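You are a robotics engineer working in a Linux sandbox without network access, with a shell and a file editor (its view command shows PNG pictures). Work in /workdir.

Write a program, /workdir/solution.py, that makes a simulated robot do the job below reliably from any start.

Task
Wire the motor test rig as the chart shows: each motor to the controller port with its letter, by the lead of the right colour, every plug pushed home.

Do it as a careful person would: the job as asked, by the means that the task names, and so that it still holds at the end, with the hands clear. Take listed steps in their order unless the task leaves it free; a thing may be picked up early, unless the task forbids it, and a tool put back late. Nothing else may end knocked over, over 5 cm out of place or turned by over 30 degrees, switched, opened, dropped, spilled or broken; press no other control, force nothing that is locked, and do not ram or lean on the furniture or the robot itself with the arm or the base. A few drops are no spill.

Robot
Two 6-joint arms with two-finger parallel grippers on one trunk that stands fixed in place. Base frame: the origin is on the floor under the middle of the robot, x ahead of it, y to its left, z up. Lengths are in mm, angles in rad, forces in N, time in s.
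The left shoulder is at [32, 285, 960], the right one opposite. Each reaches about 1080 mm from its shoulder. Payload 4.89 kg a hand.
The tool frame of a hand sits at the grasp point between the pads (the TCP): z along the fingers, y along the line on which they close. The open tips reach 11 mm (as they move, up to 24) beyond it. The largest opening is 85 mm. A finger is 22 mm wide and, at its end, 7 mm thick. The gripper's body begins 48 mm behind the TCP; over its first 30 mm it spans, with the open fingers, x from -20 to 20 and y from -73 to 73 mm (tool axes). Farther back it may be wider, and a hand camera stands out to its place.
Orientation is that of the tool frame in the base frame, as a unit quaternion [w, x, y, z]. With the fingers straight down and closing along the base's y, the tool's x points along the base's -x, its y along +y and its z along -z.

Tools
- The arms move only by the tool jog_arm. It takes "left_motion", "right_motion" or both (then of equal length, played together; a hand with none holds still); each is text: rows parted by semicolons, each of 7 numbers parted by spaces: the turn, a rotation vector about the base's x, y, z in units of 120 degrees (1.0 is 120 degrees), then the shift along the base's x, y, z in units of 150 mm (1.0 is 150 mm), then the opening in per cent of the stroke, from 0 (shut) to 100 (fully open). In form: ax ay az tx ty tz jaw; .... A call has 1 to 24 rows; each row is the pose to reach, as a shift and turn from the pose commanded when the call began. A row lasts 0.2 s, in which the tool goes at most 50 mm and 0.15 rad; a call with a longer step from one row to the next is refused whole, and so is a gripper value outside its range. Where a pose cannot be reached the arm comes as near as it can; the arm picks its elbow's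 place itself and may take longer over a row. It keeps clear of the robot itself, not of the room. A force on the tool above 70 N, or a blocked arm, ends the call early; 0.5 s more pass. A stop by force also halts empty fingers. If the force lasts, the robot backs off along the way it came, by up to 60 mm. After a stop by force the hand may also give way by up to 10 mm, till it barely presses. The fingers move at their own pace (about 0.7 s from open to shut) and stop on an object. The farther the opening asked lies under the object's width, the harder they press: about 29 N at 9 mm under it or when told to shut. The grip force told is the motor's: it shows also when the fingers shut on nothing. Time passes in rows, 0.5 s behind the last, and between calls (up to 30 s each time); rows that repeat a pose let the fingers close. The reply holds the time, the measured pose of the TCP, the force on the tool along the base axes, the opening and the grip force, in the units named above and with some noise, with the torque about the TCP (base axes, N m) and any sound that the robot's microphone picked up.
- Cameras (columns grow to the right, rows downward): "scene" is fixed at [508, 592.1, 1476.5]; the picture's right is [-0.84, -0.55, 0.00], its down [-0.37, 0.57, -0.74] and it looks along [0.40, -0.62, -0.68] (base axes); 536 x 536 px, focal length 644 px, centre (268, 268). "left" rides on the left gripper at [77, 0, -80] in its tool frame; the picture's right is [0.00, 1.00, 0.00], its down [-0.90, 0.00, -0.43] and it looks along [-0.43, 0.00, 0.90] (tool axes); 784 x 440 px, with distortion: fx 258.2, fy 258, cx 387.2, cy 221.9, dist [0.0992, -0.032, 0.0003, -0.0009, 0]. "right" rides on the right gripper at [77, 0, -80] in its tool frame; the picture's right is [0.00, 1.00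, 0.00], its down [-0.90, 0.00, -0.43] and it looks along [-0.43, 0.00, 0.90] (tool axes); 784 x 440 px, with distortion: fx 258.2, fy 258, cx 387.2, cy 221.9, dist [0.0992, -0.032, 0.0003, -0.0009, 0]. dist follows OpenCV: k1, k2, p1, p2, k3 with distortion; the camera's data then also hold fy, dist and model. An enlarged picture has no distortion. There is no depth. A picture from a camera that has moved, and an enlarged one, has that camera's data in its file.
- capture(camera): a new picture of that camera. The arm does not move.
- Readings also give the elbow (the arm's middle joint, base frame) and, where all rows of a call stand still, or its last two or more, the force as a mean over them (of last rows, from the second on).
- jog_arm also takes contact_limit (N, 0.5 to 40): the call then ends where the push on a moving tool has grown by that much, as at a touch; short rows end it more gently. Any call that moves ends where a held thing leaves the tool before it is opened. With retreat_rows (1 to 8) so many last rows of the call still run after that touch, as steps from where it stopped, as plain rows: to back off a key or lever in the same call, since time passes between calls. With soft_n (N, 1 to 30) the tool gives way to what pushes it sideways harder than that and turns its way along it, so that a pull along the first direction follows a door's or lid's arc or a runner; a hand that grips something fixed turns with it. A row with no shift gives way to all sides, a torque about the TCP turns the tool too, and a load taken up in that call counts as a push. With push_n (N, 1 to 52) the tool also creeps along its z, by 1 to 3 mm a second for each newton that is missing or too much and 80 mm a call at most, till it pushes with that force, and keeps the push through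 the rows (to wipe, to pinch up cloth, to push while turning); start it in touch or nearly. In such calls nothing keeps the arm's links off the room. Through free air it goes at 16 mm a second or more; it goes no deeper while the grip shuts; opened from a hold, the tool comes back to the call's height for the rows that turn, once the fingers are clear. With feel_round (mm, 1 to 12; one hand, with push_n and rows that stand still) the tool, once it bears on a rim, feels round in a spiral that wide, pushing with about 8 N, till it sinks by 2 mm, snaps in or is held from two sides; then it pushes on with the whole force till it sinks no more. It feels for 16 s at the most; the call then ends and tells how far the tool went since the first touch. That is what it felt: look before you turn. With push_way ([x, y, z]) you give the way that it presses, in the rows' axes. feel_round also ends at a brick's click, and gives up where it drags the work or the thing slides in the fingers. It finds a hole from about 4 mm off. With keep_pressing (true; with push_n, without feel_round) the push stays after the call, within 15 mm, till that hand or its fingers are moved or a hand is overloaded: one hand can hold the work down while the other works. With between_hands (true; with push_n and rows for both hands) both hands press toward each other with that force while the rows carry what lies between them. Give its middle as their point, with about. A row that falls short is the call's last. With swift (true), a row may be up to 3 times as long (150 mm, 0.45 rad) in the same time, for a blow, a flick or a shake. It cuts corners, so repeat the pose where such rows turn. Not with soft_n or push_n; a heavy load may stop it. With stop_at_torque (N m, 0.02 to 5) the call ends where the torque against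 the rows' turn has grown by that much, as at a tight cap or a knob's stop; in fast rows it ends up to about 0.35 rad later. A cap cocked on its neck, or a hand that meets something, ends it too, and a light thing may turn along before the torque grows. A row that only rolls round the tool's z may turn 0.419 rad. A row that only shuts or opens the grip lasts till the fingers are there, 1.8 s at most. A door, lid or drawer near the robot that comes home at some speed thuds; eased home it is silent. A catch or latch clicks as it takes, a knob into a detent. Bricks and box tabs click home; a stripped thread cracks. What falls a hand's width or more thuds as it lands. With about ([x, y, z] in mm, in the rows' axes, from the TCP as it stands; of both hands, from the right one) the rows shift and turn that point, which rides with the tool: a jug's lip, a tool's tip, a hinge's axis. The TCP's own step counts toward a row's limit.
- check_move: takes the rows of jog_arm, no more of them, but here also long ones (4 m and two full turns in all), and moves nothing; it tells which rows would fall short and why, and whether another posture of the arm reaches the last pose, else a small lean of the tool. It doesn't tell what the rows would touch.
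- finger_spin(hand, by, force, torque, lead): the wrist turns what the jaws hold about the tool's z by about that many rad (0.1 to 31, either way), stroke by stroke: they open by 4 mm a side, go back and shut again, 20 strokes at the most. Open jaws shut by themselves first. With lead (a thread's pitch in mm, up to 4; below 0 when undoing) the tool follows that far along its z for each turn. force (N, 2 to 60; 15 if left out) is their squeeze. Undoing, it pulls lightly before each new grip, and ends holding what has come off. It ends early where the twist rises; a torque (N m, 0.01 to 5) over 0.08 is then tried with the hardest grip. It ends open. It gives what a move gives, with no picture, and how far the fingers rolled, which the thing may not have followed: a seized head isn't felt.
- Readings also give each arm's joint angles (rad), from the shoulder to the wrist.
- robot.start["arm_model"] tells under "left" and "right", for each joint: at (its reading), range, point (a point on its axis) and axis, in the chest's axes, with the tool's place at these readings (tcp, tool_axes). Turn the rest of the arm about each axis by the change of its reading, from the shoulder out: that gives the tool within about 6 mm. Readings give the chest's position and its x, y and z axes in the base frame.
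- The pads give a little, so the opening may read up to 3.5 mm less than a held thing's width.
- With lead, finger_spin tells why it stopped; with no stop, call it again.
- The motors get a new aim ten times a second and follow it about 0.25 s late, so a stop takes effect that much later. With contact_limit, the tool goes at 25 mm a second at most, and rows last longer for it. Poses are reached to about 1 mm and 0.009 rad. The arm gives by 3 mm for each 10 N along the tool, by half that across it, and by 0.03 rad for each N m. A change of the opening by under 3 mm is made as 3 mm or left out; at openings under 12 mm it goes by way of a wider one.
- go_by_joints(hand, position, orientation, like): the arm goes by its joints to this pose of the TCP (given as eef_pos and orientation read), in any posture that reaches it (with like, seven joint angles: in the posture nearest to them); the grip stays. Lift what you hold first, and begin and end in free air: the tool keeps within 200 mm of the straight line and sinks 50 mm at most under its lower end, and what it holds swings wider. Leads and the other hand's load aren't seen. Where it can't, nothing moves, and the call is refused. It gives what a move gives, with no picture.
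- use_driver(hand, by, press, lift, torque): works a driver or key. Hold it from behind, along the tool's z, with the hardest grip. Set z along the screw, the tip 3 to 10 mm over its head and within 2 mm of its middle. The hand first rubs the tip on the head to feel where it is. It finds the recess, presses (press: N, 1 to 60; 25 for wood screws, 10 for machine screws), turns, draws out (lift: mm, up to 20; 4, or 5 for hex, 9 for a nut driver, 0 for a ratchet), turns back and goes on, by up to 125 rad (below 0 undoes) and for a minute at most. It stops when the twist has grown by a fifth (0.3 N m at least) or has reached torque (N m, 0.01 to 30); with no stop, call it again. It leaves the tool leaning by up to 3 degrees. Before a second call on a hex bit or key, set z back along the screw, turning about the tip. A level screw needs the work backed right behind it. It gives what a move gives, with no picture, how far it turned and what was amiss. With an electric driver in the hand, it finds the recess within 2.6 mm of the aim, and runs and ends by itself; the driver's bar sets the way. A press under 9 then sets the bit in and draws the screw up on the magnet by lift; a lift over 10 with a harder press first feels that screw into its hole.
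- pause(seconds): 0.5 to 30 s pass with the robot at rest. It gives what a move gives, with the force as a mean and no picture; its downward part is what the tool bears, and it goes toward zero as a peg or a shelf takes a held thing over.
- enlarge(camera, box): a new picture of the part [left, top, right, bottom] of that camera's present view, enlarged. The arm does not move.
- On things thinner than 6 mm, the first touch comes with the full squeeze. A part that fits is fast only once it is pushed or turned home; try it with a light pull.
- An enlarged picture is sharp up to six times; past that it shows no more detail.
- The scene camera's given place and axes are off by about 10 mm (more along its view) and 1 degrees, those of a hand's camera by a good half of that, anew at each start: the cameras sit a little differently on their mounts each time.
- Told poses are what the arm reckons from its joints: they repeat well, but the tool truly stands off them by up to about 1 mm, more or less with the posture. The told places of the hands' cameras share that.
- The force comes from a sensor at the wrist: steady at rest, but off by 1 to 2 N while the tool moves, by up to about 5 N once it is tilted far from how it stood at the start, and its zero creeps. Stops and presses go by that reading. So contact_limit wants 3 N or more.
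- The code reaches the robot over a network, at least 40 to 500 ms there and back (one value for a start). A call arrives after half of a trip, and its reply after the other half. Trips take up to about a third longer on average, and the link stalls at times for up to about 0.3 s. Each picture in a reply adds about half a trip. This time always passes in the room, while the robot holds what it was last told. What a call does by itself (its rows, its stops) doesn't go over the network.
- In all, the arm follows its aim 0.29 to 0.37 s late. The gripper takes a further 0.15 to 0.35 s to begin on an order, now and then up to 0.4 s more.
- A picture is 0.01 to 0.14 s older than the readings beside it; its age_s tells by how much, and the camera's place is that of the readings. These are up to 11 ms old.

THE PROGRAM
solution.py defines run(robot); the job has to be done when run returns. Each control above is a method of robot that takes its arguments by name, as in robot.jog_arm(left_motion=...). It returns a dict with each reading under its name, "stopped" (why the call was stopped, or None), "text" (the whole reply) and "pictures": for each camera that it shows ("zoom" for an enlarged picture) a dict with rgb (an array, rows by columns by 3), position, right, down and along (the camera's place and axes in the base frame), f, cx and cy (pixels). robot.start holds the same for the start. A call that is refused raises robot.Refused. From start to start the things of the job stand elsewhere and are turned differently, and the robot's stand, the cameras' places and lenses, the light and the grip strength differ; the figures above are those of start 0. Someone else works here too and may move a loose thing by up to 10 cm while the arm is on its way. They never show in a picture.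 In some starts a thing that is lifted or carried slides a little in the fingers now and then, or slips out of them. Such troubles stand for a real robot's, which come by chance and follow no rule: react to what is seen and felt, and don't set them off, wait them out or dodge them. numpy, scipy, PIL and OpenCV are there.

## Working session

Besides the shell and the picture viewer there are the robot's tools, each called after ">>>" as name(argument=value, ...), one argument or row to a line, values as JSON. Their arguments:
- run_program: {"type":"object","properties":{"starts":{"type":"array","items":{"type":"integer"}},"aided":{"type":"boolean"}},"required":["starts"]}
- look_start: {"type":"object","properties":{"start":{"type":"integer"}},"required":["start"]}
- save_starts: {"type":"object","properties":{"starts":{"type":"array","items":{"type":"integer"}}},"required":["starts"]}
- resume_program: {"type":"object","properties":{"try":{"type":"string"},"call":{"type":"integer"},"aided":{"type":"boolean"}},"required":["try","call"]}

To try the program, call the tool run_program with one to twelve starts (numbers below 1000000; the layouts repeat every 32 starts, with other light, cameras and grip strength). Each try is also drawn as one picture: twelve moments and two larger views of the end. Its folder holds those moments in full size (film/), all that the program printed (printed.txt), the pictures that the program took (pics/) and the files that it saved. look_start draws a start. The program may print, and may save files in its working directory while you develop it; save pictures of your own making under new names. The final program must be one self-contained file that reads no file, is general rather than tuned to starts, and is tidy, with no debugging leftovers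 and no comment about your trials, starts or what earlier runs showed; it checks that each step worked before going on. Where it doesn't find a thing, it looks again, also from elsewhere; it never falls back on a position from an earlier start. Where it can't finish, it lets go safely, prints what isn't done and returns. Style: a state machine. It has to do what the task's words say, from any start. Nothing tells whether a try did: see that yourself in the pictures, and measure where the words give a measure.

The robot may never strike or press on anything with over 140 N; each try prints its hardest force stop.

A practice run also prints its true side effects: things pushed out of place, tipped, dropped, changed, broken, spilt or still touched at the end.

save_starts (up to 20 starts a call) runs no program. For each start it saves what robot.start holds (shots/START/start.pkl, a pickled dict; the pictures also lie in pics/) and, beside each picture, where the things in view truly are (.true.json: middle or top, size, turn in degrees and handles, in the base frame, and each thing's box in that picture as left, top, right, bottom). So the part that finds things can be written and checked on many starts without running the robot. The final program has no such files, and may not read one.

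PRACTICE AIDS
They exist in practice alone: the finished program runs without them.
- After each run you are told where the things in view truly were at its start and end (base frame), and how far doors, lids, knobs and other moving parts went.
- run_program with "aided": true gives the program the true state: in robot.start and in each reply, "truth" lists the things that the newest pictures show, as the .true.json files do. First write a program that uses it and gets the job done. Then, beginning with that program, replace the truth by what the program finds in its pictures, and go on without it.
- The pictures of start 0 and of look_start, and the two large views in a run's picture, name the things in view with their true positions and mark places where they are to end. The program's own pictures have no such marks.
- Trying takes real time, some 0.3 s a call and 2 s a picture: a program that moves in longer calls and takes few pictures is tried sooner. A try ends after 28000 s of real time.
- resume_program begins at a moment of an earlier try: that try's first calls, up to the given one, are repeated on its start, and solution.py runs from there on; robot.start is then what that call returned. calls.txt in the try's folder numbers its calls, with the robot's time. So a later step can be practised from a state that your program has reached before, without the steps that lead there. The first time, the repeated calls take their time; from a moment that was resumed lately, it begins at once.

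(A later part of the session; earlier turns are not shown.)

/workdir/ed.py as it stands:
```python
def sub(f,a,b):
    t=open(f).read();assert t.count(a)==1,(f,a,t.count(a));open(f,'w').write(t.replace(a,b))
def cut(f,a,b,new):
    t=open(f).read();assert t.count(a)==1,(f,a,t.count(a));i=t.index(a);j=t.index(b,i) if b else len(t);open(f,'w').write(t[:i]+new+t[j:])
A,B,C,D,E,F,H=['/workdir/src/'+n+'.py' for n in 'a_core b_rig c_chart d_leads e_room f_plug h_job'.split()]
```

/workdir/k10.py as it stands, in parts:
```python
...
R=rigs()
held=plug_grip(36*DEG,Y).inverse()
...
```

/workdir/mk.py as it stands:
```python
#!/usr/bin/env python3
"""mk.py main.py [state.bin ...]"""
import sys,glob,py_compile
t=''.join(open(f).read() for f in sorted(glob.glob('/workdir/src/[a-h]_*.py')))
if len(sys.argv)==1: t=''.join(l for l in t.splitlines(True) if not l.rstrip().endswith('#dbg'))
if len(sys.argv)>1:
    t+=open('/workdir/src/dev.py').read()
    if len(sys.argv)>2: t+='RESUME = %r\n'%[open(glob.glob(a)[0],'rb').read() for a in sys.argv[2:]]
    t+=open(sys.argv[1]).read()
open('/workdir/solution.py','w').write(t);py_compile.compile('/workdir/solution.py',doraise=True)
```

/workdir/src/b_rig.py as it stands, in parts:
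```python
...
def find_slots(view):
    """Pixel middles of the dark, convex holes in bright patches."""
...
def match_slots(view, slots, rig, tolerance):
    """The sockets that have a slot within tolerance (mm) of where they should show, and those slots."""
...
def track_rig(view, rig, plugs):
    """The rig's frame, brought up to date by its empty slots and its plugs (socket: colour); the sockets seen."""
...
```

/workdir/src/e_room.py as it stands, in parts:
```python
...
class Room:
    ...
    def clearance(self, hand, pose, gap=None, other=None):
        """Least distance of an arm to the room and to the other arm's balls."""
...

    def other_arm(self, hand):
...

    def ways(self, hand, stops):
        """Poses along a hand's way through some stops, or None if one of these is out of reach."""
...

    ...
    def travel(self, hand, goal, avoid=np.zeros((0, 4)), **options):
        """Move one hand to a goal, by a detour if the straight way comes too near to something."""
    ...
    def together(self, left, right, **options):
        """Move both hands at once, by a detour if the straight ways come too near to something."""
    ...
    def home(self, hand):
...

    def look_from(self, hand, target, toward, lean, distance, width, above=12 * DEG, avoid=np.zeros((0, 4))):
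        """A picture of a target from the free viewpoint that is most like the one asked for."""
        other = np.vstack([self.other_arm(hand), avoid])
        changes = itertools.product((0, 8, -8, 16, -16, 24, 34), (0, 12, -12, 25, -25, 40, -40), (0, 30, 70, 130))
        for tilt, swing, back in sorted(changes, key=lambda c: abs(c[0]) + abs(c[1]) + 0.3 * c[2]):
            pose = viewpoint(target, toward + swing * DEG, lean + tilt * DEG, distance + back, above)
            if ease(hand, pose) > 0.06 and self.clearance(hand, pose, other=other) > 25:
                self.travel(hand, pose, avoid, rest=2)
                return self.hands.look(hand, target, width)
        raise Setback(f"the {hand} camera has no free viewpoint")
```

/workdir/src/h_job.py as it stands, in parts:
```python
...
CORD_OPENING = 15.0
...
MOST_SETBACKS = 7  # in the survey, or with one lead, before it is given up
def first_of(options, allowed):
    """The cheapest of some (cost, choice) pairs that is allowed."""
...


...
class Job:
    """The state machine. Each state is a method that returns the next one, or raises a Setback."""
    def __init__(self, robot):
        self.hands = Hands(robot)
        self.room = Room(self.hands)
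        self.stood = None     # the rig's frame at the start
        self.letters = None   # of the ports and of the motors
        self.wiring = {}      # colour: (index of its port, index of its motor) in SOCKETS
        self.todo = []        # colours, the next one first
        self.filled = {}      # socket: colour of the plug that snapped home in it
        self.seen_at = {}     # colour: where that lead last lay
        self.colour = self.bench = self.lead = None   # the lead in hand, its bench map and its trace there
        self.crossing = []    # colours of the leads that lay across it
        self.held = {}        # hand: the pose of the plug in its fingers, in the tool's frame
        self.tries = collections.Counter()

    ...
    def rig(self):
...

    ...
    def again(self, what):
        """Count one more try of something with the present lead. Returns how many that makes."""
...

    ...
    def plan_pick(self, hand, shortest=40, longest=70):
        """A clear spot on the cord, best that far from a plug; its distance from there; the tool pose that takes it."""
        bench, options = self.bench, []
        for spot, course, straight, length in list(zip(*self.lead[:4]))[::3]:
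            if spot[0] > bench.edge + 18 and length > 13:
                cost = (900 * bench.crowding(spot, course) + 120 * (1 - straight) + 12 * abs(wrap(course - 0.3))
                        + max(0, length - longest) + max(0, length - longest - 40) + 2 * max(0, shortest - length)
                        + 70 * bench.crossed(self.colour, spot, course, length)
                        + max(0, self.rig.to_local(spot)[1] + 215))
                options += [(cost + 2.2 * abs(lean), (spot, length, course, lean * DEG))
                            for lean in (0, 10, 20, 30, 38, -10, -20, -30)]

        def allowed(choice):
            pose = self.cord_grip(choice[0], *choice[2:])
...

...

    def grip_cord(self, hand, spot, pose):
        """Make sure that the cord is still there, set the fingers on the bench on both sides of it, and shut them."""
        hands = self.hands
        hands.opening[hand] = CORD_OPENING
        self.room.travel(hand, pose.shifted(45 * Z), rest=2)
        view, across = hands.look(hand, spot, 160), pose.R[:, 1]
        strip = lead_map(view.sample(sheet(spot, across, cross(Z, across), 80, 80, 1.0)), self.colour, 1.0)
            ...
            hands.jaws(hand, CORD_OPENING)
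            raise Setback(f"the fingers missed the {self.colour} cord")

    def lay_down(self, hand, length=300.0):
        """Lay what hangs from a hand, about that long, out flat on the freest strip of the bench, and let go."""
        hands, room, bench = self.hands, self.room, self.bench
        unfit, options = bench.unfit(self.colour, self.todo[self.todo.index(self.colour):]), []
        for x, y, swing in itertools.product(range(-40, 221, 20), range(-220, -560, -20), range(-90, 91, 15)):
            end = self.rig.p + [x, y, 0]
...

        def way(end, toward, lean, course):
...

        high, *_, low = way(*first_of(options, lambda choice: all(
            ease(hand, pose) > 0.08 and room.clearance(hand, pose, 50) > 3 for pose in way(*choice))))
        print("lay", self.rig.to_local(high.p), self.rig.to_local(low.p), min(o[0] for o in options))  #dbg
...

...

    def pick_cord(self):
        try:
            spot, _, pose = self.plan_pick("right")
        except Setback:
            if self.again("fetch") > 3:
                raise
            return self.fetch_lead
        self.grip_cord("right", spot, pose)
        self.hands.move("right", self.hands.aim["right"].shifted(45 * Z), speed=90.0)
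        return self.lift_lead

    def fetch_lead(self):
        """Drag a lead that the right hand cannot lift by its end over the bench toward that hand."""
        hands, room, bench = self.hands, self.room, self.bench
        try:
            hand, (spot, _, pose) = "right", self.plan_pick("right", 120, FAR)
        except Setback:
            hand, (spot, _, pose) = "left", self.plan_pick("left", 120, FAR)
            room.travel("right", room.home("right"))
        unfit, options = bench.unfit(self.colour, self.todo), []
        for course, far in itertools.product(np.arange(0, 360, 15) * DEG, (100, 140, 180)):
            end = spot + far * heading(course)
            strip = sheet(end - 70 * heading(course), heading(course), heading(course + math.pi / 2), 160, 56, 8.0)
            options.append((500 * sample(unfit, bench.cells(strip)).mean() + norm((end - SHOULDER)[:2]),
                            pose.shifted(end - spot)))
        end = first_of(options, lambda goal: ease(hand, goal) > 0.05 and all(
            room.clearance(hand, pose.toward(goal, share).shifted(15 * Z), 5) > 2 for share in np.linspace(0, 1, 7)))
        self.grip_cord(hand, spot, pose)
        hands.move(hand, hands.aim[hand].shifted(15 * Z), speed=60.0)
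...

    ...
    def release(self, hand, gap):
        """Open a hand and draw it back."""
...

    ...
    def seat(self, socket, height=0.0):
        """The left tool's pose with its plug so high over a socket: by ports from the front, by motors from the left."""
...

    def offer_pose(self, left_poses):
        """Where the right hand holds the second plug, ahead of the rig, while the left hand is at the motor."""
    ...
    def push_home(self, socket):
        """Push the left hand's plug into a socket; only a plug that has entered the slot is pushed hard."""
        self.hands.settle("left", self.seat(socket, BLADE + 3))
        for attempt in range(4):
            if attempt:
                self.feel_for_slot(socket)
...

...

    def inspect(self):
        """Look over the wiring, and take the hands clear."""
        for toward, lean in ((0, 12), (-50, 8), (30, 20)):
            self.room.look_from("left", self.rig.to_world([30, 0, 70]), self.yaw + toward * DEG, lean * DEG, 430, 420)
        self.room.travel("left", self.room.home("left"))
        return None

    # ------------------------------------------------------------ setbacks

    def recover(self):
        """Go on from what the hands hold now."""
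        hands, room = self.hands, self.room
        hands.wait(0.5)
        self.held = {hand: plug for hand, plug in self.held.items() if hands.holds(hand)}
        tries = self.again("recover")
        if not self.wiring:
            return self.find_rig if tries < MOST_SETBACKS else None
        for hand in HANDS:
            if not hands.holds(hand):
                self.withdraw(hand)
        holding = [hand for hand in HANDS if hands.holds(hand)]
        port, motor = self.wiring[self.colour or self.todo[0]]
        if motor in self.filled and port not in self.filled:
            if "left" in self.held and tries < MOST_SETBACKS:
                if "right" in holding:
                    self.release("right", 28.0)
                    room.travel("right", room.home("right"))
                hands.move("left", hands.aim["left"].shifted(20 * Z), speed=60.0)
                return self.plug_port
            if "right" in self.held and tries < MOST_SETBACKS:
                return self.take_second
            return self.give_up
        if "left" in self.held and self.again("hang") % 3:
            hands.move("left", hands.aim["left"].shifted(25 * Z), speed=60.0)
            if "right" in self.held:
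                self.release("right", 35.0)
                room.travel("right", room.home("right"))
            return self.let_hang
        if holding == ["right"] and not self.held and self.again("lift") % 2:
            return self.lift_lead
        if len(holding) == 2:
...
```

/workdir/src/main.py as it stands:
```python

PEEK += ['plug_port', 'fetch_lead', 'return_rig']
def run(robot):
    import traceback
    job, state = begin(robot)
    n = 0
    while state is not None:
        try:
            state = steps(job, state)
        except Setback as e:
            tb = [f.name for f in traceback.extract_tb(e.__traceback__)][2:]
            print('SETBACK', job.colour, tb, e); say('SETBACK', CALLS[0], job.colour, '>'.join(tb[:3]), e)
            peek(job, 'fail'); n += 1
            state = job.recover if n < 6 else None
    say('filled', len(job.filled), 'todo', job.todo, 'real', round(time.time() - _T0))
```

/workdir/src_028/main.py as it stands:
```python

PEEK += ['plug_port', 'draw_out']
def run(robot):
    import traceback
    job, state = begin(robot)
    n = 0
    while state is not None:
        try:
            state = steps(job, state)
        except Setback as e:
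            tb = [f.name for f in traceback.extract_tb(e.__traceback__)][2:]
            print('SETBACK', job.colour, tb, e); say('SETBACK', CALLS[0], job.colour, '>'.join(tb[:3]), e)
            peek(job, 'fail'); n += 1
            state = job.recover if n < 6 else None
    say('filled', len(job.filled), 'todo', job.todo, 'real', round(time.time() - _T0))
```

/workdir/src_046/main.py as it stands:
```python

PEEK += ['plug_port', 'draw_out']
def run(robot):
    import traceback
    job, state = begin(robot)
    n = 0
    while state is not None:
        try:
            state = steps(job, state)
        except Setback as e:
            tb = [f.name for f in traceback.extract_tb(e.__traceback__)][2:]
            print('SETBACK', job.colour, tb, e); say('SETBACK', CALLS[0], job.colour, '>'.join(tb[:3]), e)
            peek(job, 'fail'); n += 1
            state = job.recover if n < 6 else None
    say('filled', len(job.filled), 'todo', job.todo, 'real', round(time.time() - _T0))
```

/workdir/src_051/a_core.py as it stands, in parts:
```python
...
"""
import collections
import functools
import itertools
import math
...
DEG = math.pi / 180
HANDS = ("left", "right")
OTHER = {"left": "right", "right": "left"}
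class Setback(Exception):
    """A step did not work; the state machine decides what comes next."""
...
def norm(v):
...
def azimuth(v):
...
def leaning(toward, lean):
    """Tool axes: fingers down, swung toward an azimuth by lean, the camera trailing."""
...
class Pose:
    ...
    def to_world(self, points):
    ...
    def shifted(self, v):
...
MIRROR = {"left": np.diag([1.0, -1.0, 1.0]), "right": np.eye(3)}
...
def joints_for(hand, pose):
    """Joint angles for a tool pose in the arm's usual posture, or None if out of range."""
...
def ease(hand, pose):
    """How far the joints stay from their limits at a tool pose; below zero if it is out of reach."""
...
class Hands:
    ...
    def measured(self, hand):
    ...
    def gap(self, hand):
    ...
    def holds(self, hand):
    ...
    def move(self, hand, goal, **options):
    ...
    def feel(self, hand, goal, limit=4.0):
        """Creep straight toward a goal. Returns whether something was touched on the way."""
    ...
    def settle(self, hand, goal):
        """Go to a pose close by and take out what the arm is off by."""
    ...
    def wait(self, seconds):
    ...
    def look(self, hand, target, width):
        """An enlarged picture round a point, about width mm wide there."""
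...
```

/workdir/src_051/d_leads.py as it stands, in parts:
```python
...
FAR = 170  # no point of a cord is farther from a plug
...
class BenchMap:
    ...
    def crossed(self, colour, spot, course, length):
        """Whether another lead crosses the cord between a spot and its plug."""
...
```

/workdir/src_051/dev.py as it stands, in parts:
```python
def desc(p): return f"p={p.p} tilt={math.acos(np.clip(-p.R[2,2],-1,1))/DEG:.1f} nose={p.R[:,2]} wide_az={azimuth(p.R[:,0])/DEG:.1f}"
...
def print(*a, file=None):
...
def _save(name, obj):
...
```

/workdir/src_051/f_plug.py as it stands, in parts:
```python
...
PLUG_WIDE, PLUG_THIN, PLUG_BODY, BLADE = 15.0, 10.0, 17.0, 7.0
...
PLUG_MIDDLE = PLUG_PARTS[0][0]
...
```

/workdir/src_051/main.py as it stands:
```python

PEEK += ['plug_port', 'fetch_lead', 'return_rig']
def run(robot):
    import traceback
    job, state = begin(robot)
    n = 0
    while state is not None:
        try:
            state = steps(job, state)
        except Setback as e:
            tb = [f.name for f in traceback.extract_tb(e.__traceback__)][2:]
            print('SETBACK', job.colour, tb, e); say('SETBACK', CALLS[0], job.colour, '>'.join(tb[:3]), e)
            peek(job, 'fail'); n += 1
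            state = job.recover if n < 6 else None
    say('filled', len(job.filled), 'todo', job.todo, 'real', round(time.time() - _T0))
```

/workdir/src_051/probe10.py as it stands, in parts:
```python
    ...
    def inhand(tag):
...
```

View /workdir/v/a.jpg

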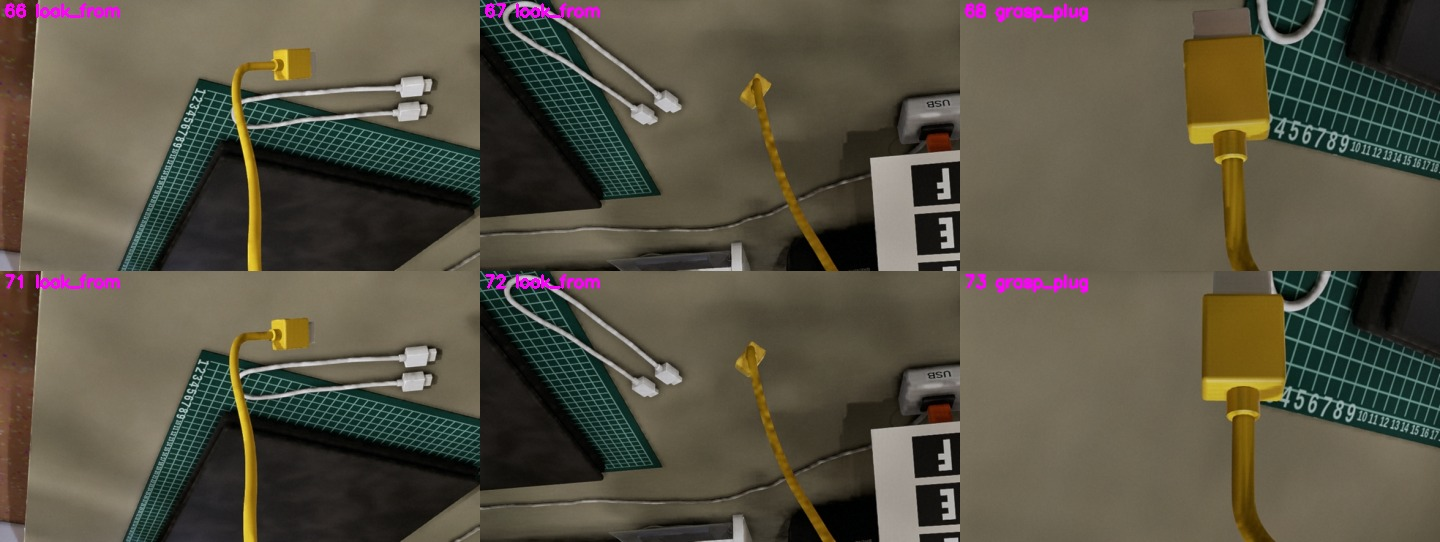

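```bash
cd /workdir && cat > e3.py <<'EOF'
from ed import *
sub(H,'''        self.crossing = []    # colours of the leads that lay across it
''','''        self.crossing = []    # colours of the leads that lay across it
        self.missed = []      # spots where the fingers did not get a cord
''')
sub(H,'''                        + 70 * bench.crossed(self.colour, spot, course, length)
''','''                        + 70 * bench.crossed(self.colour, spot, course, length)
                        + 100 * sum(norm(spot - other) < 45 for other in self.missed)
''')
sub(H,'''        hands.opening[hand] = CORD_OPENING
        self.room.travel(hand, pose.shifted(45 * Z), rest=2)''','''        hands.opening[hand] = CORD_OPENING
        self.missed.append(spot)
        self.room.travel(hand, pose.shifted(45 * Z), rest=2)''')
sub(H,'''            raise Setback(f"the fingers missed the {self.colour} cord")
''','''            raise Setback(f"the fingers missed the {self.colour} cord")
        self.missed.clear()
''')
sub(H,'''        hands, room, bench = self.hands, self.room, self.bench
        unfit, options = bench.unfit(self.colour, self.todo[self.todo.index(self.colour):]), []''','''        hands, room, bench = self.hands, self.room, self.bench
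        room.make_way(OTHER[hand])
        unfit, options = bench.unfit(self.colour, self.todo), []''')
sub(H,'''        high, *_, low = way(*first_of(options, lambda choice: all(
            ease(hand, pose) > 0.08 and room.clearance(hand, pose, 50) > 3 for pose in way(*choice))))''','''        other = room.other_arm(hand) + [0, 0, 0, 40]
        high, *_, low = way(*first_of(options, lambda choice: all(
            ease(hand, pose) > 0.08 and room.clearance(hand, pose, 50, other) > 3 for pose in way(*choice))))''')
sub(H,'''            hand, (spot, _, pose) = "left", self.plan_pick("left", 120, FAR)
            room.travel("right", room.home("right"))''','''            hand, (spot, _, pose) = "left", self.plan_pick("left", 120, FAR)
        room.make_way(OTHER[hand])''')
sub(E,'''    def look_from(''','''    def make_way(self, hand):
        """Take an empty hand well out of the other one's way."""
        self.travel(hand, self.home(hand).shifted(MIRROR[hand] @ [-60, -240, 60]))

    def look_from(''')
cut(H,'    def pick_cord(','    def fetch_lead(','''    def pick_cord(self):
        try:
            spot, length, pose = self.plan_pick("right")
        except Setback:
            if self.again("fetch") > 3:
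                raise
            return self.fetch_lead
        self.grip_cord("right", spot, pose)
        self.hands.move("right", self.hands.aim["right"].shifted(45 * Z), speed=90.0)
        if "white" in self.crossing or self.bench.crossed(self.colour, spot, azimuth(-pose.R[:, 0]), length):
            return self.dip_end
        return self.lift_lead

    def dip_end(self):
        """Rise with the cord's short end pointing down, so that a lead which lies across it slides off."""
        room, low = self.room, self.rig.p * [1, 0, 1] + [15, -100, 130]
        options = [(abs(dip - 55) + 0.3 * abs(toward + 105) + 0.1 * ahead,
                    Pose(low + ahead * X, leaning(toward * DEG, -dip * DEG)))
                   for dip in (55, 45, 35) for toward in (-105, -120, -135) for ahead in (0, 30)]
        dipped = first_of(options, lambda pose: min(ease("right", pose), ease("right", pose.shifted(110 * Z))) > 0.08
                          and room.clearance("right", pose) > 25)
        room.travel("right", dipped, speed=100.0, rest=3)
        peek(self, "dip", 450)  #dbg
        self.hands.move("right", dipped.shifted(110 * Z), speed=60.0, rest=3)
        peek(self, "dip", 450)  #dbg
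        return self.lift_lead

''')
cut(H,'    def inspect(',None,'''    def inspect(self):
        """Look over the wiring, and take the hands clear."""
        room, shown, empty = self.room, set(), set()
        for toward, lean in ((0, 12), (-50, 8), (30, 20)):
            view = room.look_from("left", self.rig.to_world([30, 0, 70]), self.yaw + toward * DEG, lean * DEG, 430, 420)
            room.rig, seen = track_rig(view, self.rig, self.filled)
            shown.update(seen)
            empty.update(match_slots(view, find_slots(view), self.rig, 2.5)[0])
            print("inspect", seen, empty)  #dbg
        self.filled = {socket: colour for socket, colour in self.filled.items() if socket not in empty - shown}
        room.travel("left", room.home("left"))
        return None

    # ------------------------------------------------------------ setbacks

    def recover(self):
        """Go on from what the hands hold now."""
        hands = self.hands
        hands.wait(0.5)
        self.held = {hand: plug for hand, plug in self.held.items() if hands.holds(hand)}
        tries = self.again("recover")
        if tries >= MOST_SETBACKS:
            return self.give_up if self.todo else self.stop
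        if not self.wiring:
            return self.find_rig
        for hand in HANDS:
            if not hands.holds(hand):
                self.withdraw(hand)
        port, motor = self.wiring[self.colour or self.todo[0]]
        half_done = motor in self.filled and port not in self.filled
        if "left" in self.held:
            if hands.feel("left", hands.aim["left"].shifted(22 * Z), 10.0):
                raise Setback(f"the {self.colour} plug is stuck")
            if hands.holds("right") and "right" in self.held:
                self.withdraw("right")
            if half_done:
                return self.plug_port
            if self.again("hang") % 3:
                return self.let_hang
        elif half_done:
            return self.take_second if "right" in self.held else self.give_up
        elif hands.holds("right") and not self.held and self.again("lift") % 2:
            return self.lift_lead
        if all(hands.holds(hand) for hand in HANDS):
            self.withdraw("right")
        for hand in HANDS:
            if hands.holds(hand):
                self.lay_down(hand)
        return self.choose_lead if self.filled else self.find_rig

    def withdraw(self, hand):
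        """Open a hand and take it out of the way."""
        hands, room = self.hands, self.room
        if norm(hands.aim[hand].p - room.home(hand).p) > 120:
            if not hands.opening[hand] or room.clearance(hand, hands.aim[hand], other=room.other_arm(hand)) < 40:
                self.release(hand, max(hands.opening[hand], hands.gap(hand) + 14 * (not hands.opening[hand])))
            room.travel(hand, room.home(hand))

    def set_down(self, hand):
        """Take what a hand holds as far down as there is room."""
        hands, room = self.hands, self.room
        options = [(back - drop, hands.aim[hand].shifted(-back * X - drop * Z))
                   for back in (0, 40) for drop in range(0, 460, 20)]
        with contextlib.suppress(Setback):
            hands.feel(hand, first_of(options, lambda pose: room.clearance(hand, pose, other=room.other_arm(hand)) > 15))

    def let_all_go(self):
        for hand in HANDS[::-1]:
            if self.hands.holds(hand) and not (hand == "right" and self.hands.holds("left")):
                self.set_down(hand)
            with contextlib.suppress(Setback):
                self.withdraw(hand)

    def give_up(self):
        """Let go of the present lead and go on to the next."""
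        self.todo = [colour for colour in self.todo if colour != (self.colour or self.todo[0])]
        self.let_all_go()
        return self.choose_lead

    def stop(self):
        if self.rig is not None:
            self.let_all_go()
        return None

    def report(self):
        if not self.wiring:
            print("Not done: the rig and the chart could not be read.")
        for colour, sockets in self.wiring.items():
            for socket, name in zip(sockets, ("port", "motor")):
                if socket not in self.filled:
                    print(f"Not done: the {colour} lead is not in its {name}.")


def run(robot):
    job = Job(robot)
    state, setbacks = job.find_rig, 0
    while state is not None:
        try:
            state = state()
        except (Setback, robot.Refused, ValueError, LookupError, cv2.error) as trouble:
            print(f"{state.__name__}: {trouble}")
            setbacks += 1
            if setbacks < 5 * MOST_SETBACKS:
                state = job.recover
            else:
                state = None if state == job.stop else job.stop
    job.report()
''')
sub(A,'import collections\n','import collections\nimport contextlib\n')
sub(H,'''        self.hands.settle("left", self.seat(socket, BLADE + 3))
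''','''        self.hands.settle("left", self.seat(socket, BLADE + 3))
        inhand(self, socket)  #dbg
''')
open('src/dev.py','a').write('''def inhand(job, socket):
    plug = job.hands.measured('left') @ job.held['left']
    v = job.hands.look('left', plug.to_world(PLUG_MIDDLE + 5 * Z), 60)
    _save('held%03d.pkl' % v.n, dict(held=(job.held['left'].p, job.held['left'].R), socket=socket, colour=job.colour, rig=(job.rig.p, job.rig.R)))
''')
EOF
python3 e3.py && sed -i "s/n < 6 else None/n < 8 else job.stop if n == 8 else None/" src/main.py && ./mk.py && ./mk.py src/main.py && cat > k27.py <<'EOF'
exec(open('st.py').read())
import sys
for run,call in (('051_start47',274),('051_start53',194),('051_start63',331),('051_start59',167),('051_start34',478)):
    f=glob.glob(f'runs/{run}/state_{call:03d}_plug_motor.bin') or glob.glob(f'runs/{run}/state_{call-1:03d}_plug_motor.bin')
    job=state(f[0]); hands=job.hands; room=job.room
    motor=job.wiring[job.colour][1]
    high = first_of(enumerate(job.seat(motor, 130).shifted(-back * X) for back in (0, 20, 40, 60)), lambda pose: ease("left", pose) > 0.1)
    right=job.offer_pose([(high, 50), (job.seat(motor, 25), 0)]).shifted(50 * Z)
    def go(l,r,**o):
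        wl,wr=room.ways('left',[l]),room.ways('right',[r])
        print(run,'go',l.p,r.p,'apart',np.array([norm((a@job.held['left']).p-(b@job.held['right']).p) for a,b in zip(wl,wr)]).round(), 'q5',np.array([joints_for('right',p)[4] for p in wr]))
    hands.go=go
    try: room.together(high,right)
    except Setback as e: print(run,e)
job=state('runs/051_start42/state_203_lift_lead.bin');hands=job.hands;room=job.room
for x in (660,720,780,870):
    room.rig=Pose([x,200,750],np.eye(3)); room.chart=None
    hands.move=lambda h,p,**o: print('  move',desc(p),joints_for(h,p))
    peek=lambda *a:None
    print(x); job.dip_end()
EOF
python3 k27.py
```

```text
051_start47 go [828.77 261.56 974.68] [671.93 161.2  903.44] apart [219. 205. 192. 182. 174. 168. 166. 166. 170. 176.] q5 [0.27 0.26 0.26 0.29 0.33 0.38 0.44 0.5  0.57 0.65]
051_start53 go [838.5  338.25 975.35] [735.68 178.32 903.15] apart [231. 214. 200. 187. 176. 168. 164. 164. 168. 176.] q5 [0.47 0.49 0.51 0.53 0.55 0.57 0.59 0.61 0.63 0.64]
051_start63 go [822.95 239.27 974.46] [713.43  83.63 903.06] apart [228. 211. 195. 183. 173. 166. 163. 164. 168. 176.] q5 [0.3  0.27 0.25 0.25 0.27 0.31 0.36 0.42 0.48 0.55]
051_start59 go [853.91 304.22 973.81] [758.46 138.24 901.86] apart [226. 208. 192. 178. 168. 161. 159. 161. 166. 176.] q5 [0.27 0.26 0.26 0.28 0.32 0.36 0.41 0.47 0.53 0.59]
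051_start34 go [732.71 335.51 974.84] [596.9  204.08 904.15] apart [222. 212. 203. 194. 184. 174. 167. 163. 166. 176.] q5 [0.73 0.73 0.73 0.73 0.73 0.74 0.74 0.74 0.74 0.74]
660
  move p=[ 675. -100.  880.] tilt=55.0 nose=[ 0.21  0.79 -0.57] wide_az=75.0 [-0.01  0.61  1.92  2.88  0.65  1.99]
  move p=[ 675. -100.  990.] tilt=55.0 nose=[ 0.21  0.79 -0.57] wide_az=75.0 [-0.01  0.41  1.87  2.62  0.65  1.99]
720
  move p=[ 735. -100.  880.] tilt=55.0 nose=[ 0.21  0.79 -0.57] wide_az=75.0 [-0.01  0.7   1.74  2.78  0.65  1.99]
  move p=[ 735. -100.  990.] tilt=55.0 nose=[ 0.21  0.79 -0.57] wide_az=75.0 [-0.01  0.52  1.68  2.55  0.65  1.99]
780
  move p=[ 795. -100.  880.] tilt=55.0 nose=[ 0.21  0.79 -0.57] wide_az=75.0 [-0.01  0.8   1.53  2.68  0.66  2.  ]
  move p=[ 795. -100.  990.] tilt=55.0 nose=[ 0.21  0.79 -0.57] wide_az=75.0 [-0.01  0.64  1.48  2.47  0.66  2.  ]
870
  move p=[ 885. -100.  880.] tilt=55.0 nose=[ 0.21  0.79 -0.57] wide_az=75.0 [-0.01  0.97  1.18  2.5   0.66  2.  ]
  move p=[ 885. -100.  990.] tilt=55.0 nose=[ 0.21  0.79 -0.57] wide_az=75.0 [-0.01  0.84  1.12  2.31  0.66  2.  ]
```

```bash
cd /workdir && cat > e4.py <<'EOF'
from ed import *
cut(H,'''        if norm(hands.aim[hand].p - room.home(hand).p) > 120:''','''    def set_down(''','''        if not hands.opening[hand]:
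            self.release(hand, hands.gap(hand) + 14)
        elif room.clearance(hand, hands.aim[hand], other=room.other_arm(hand)) < 40:
            self.release(hand, hands.opening[hand])
        room.travel(hand, room.home(hand))

''')
EOF
python3 e4.py && ./mk.py && python3 -m pyflakes solution.py; ./mk.py src/main.py; nproc
```

```text
2
python3.13: No module named pyflakes
```

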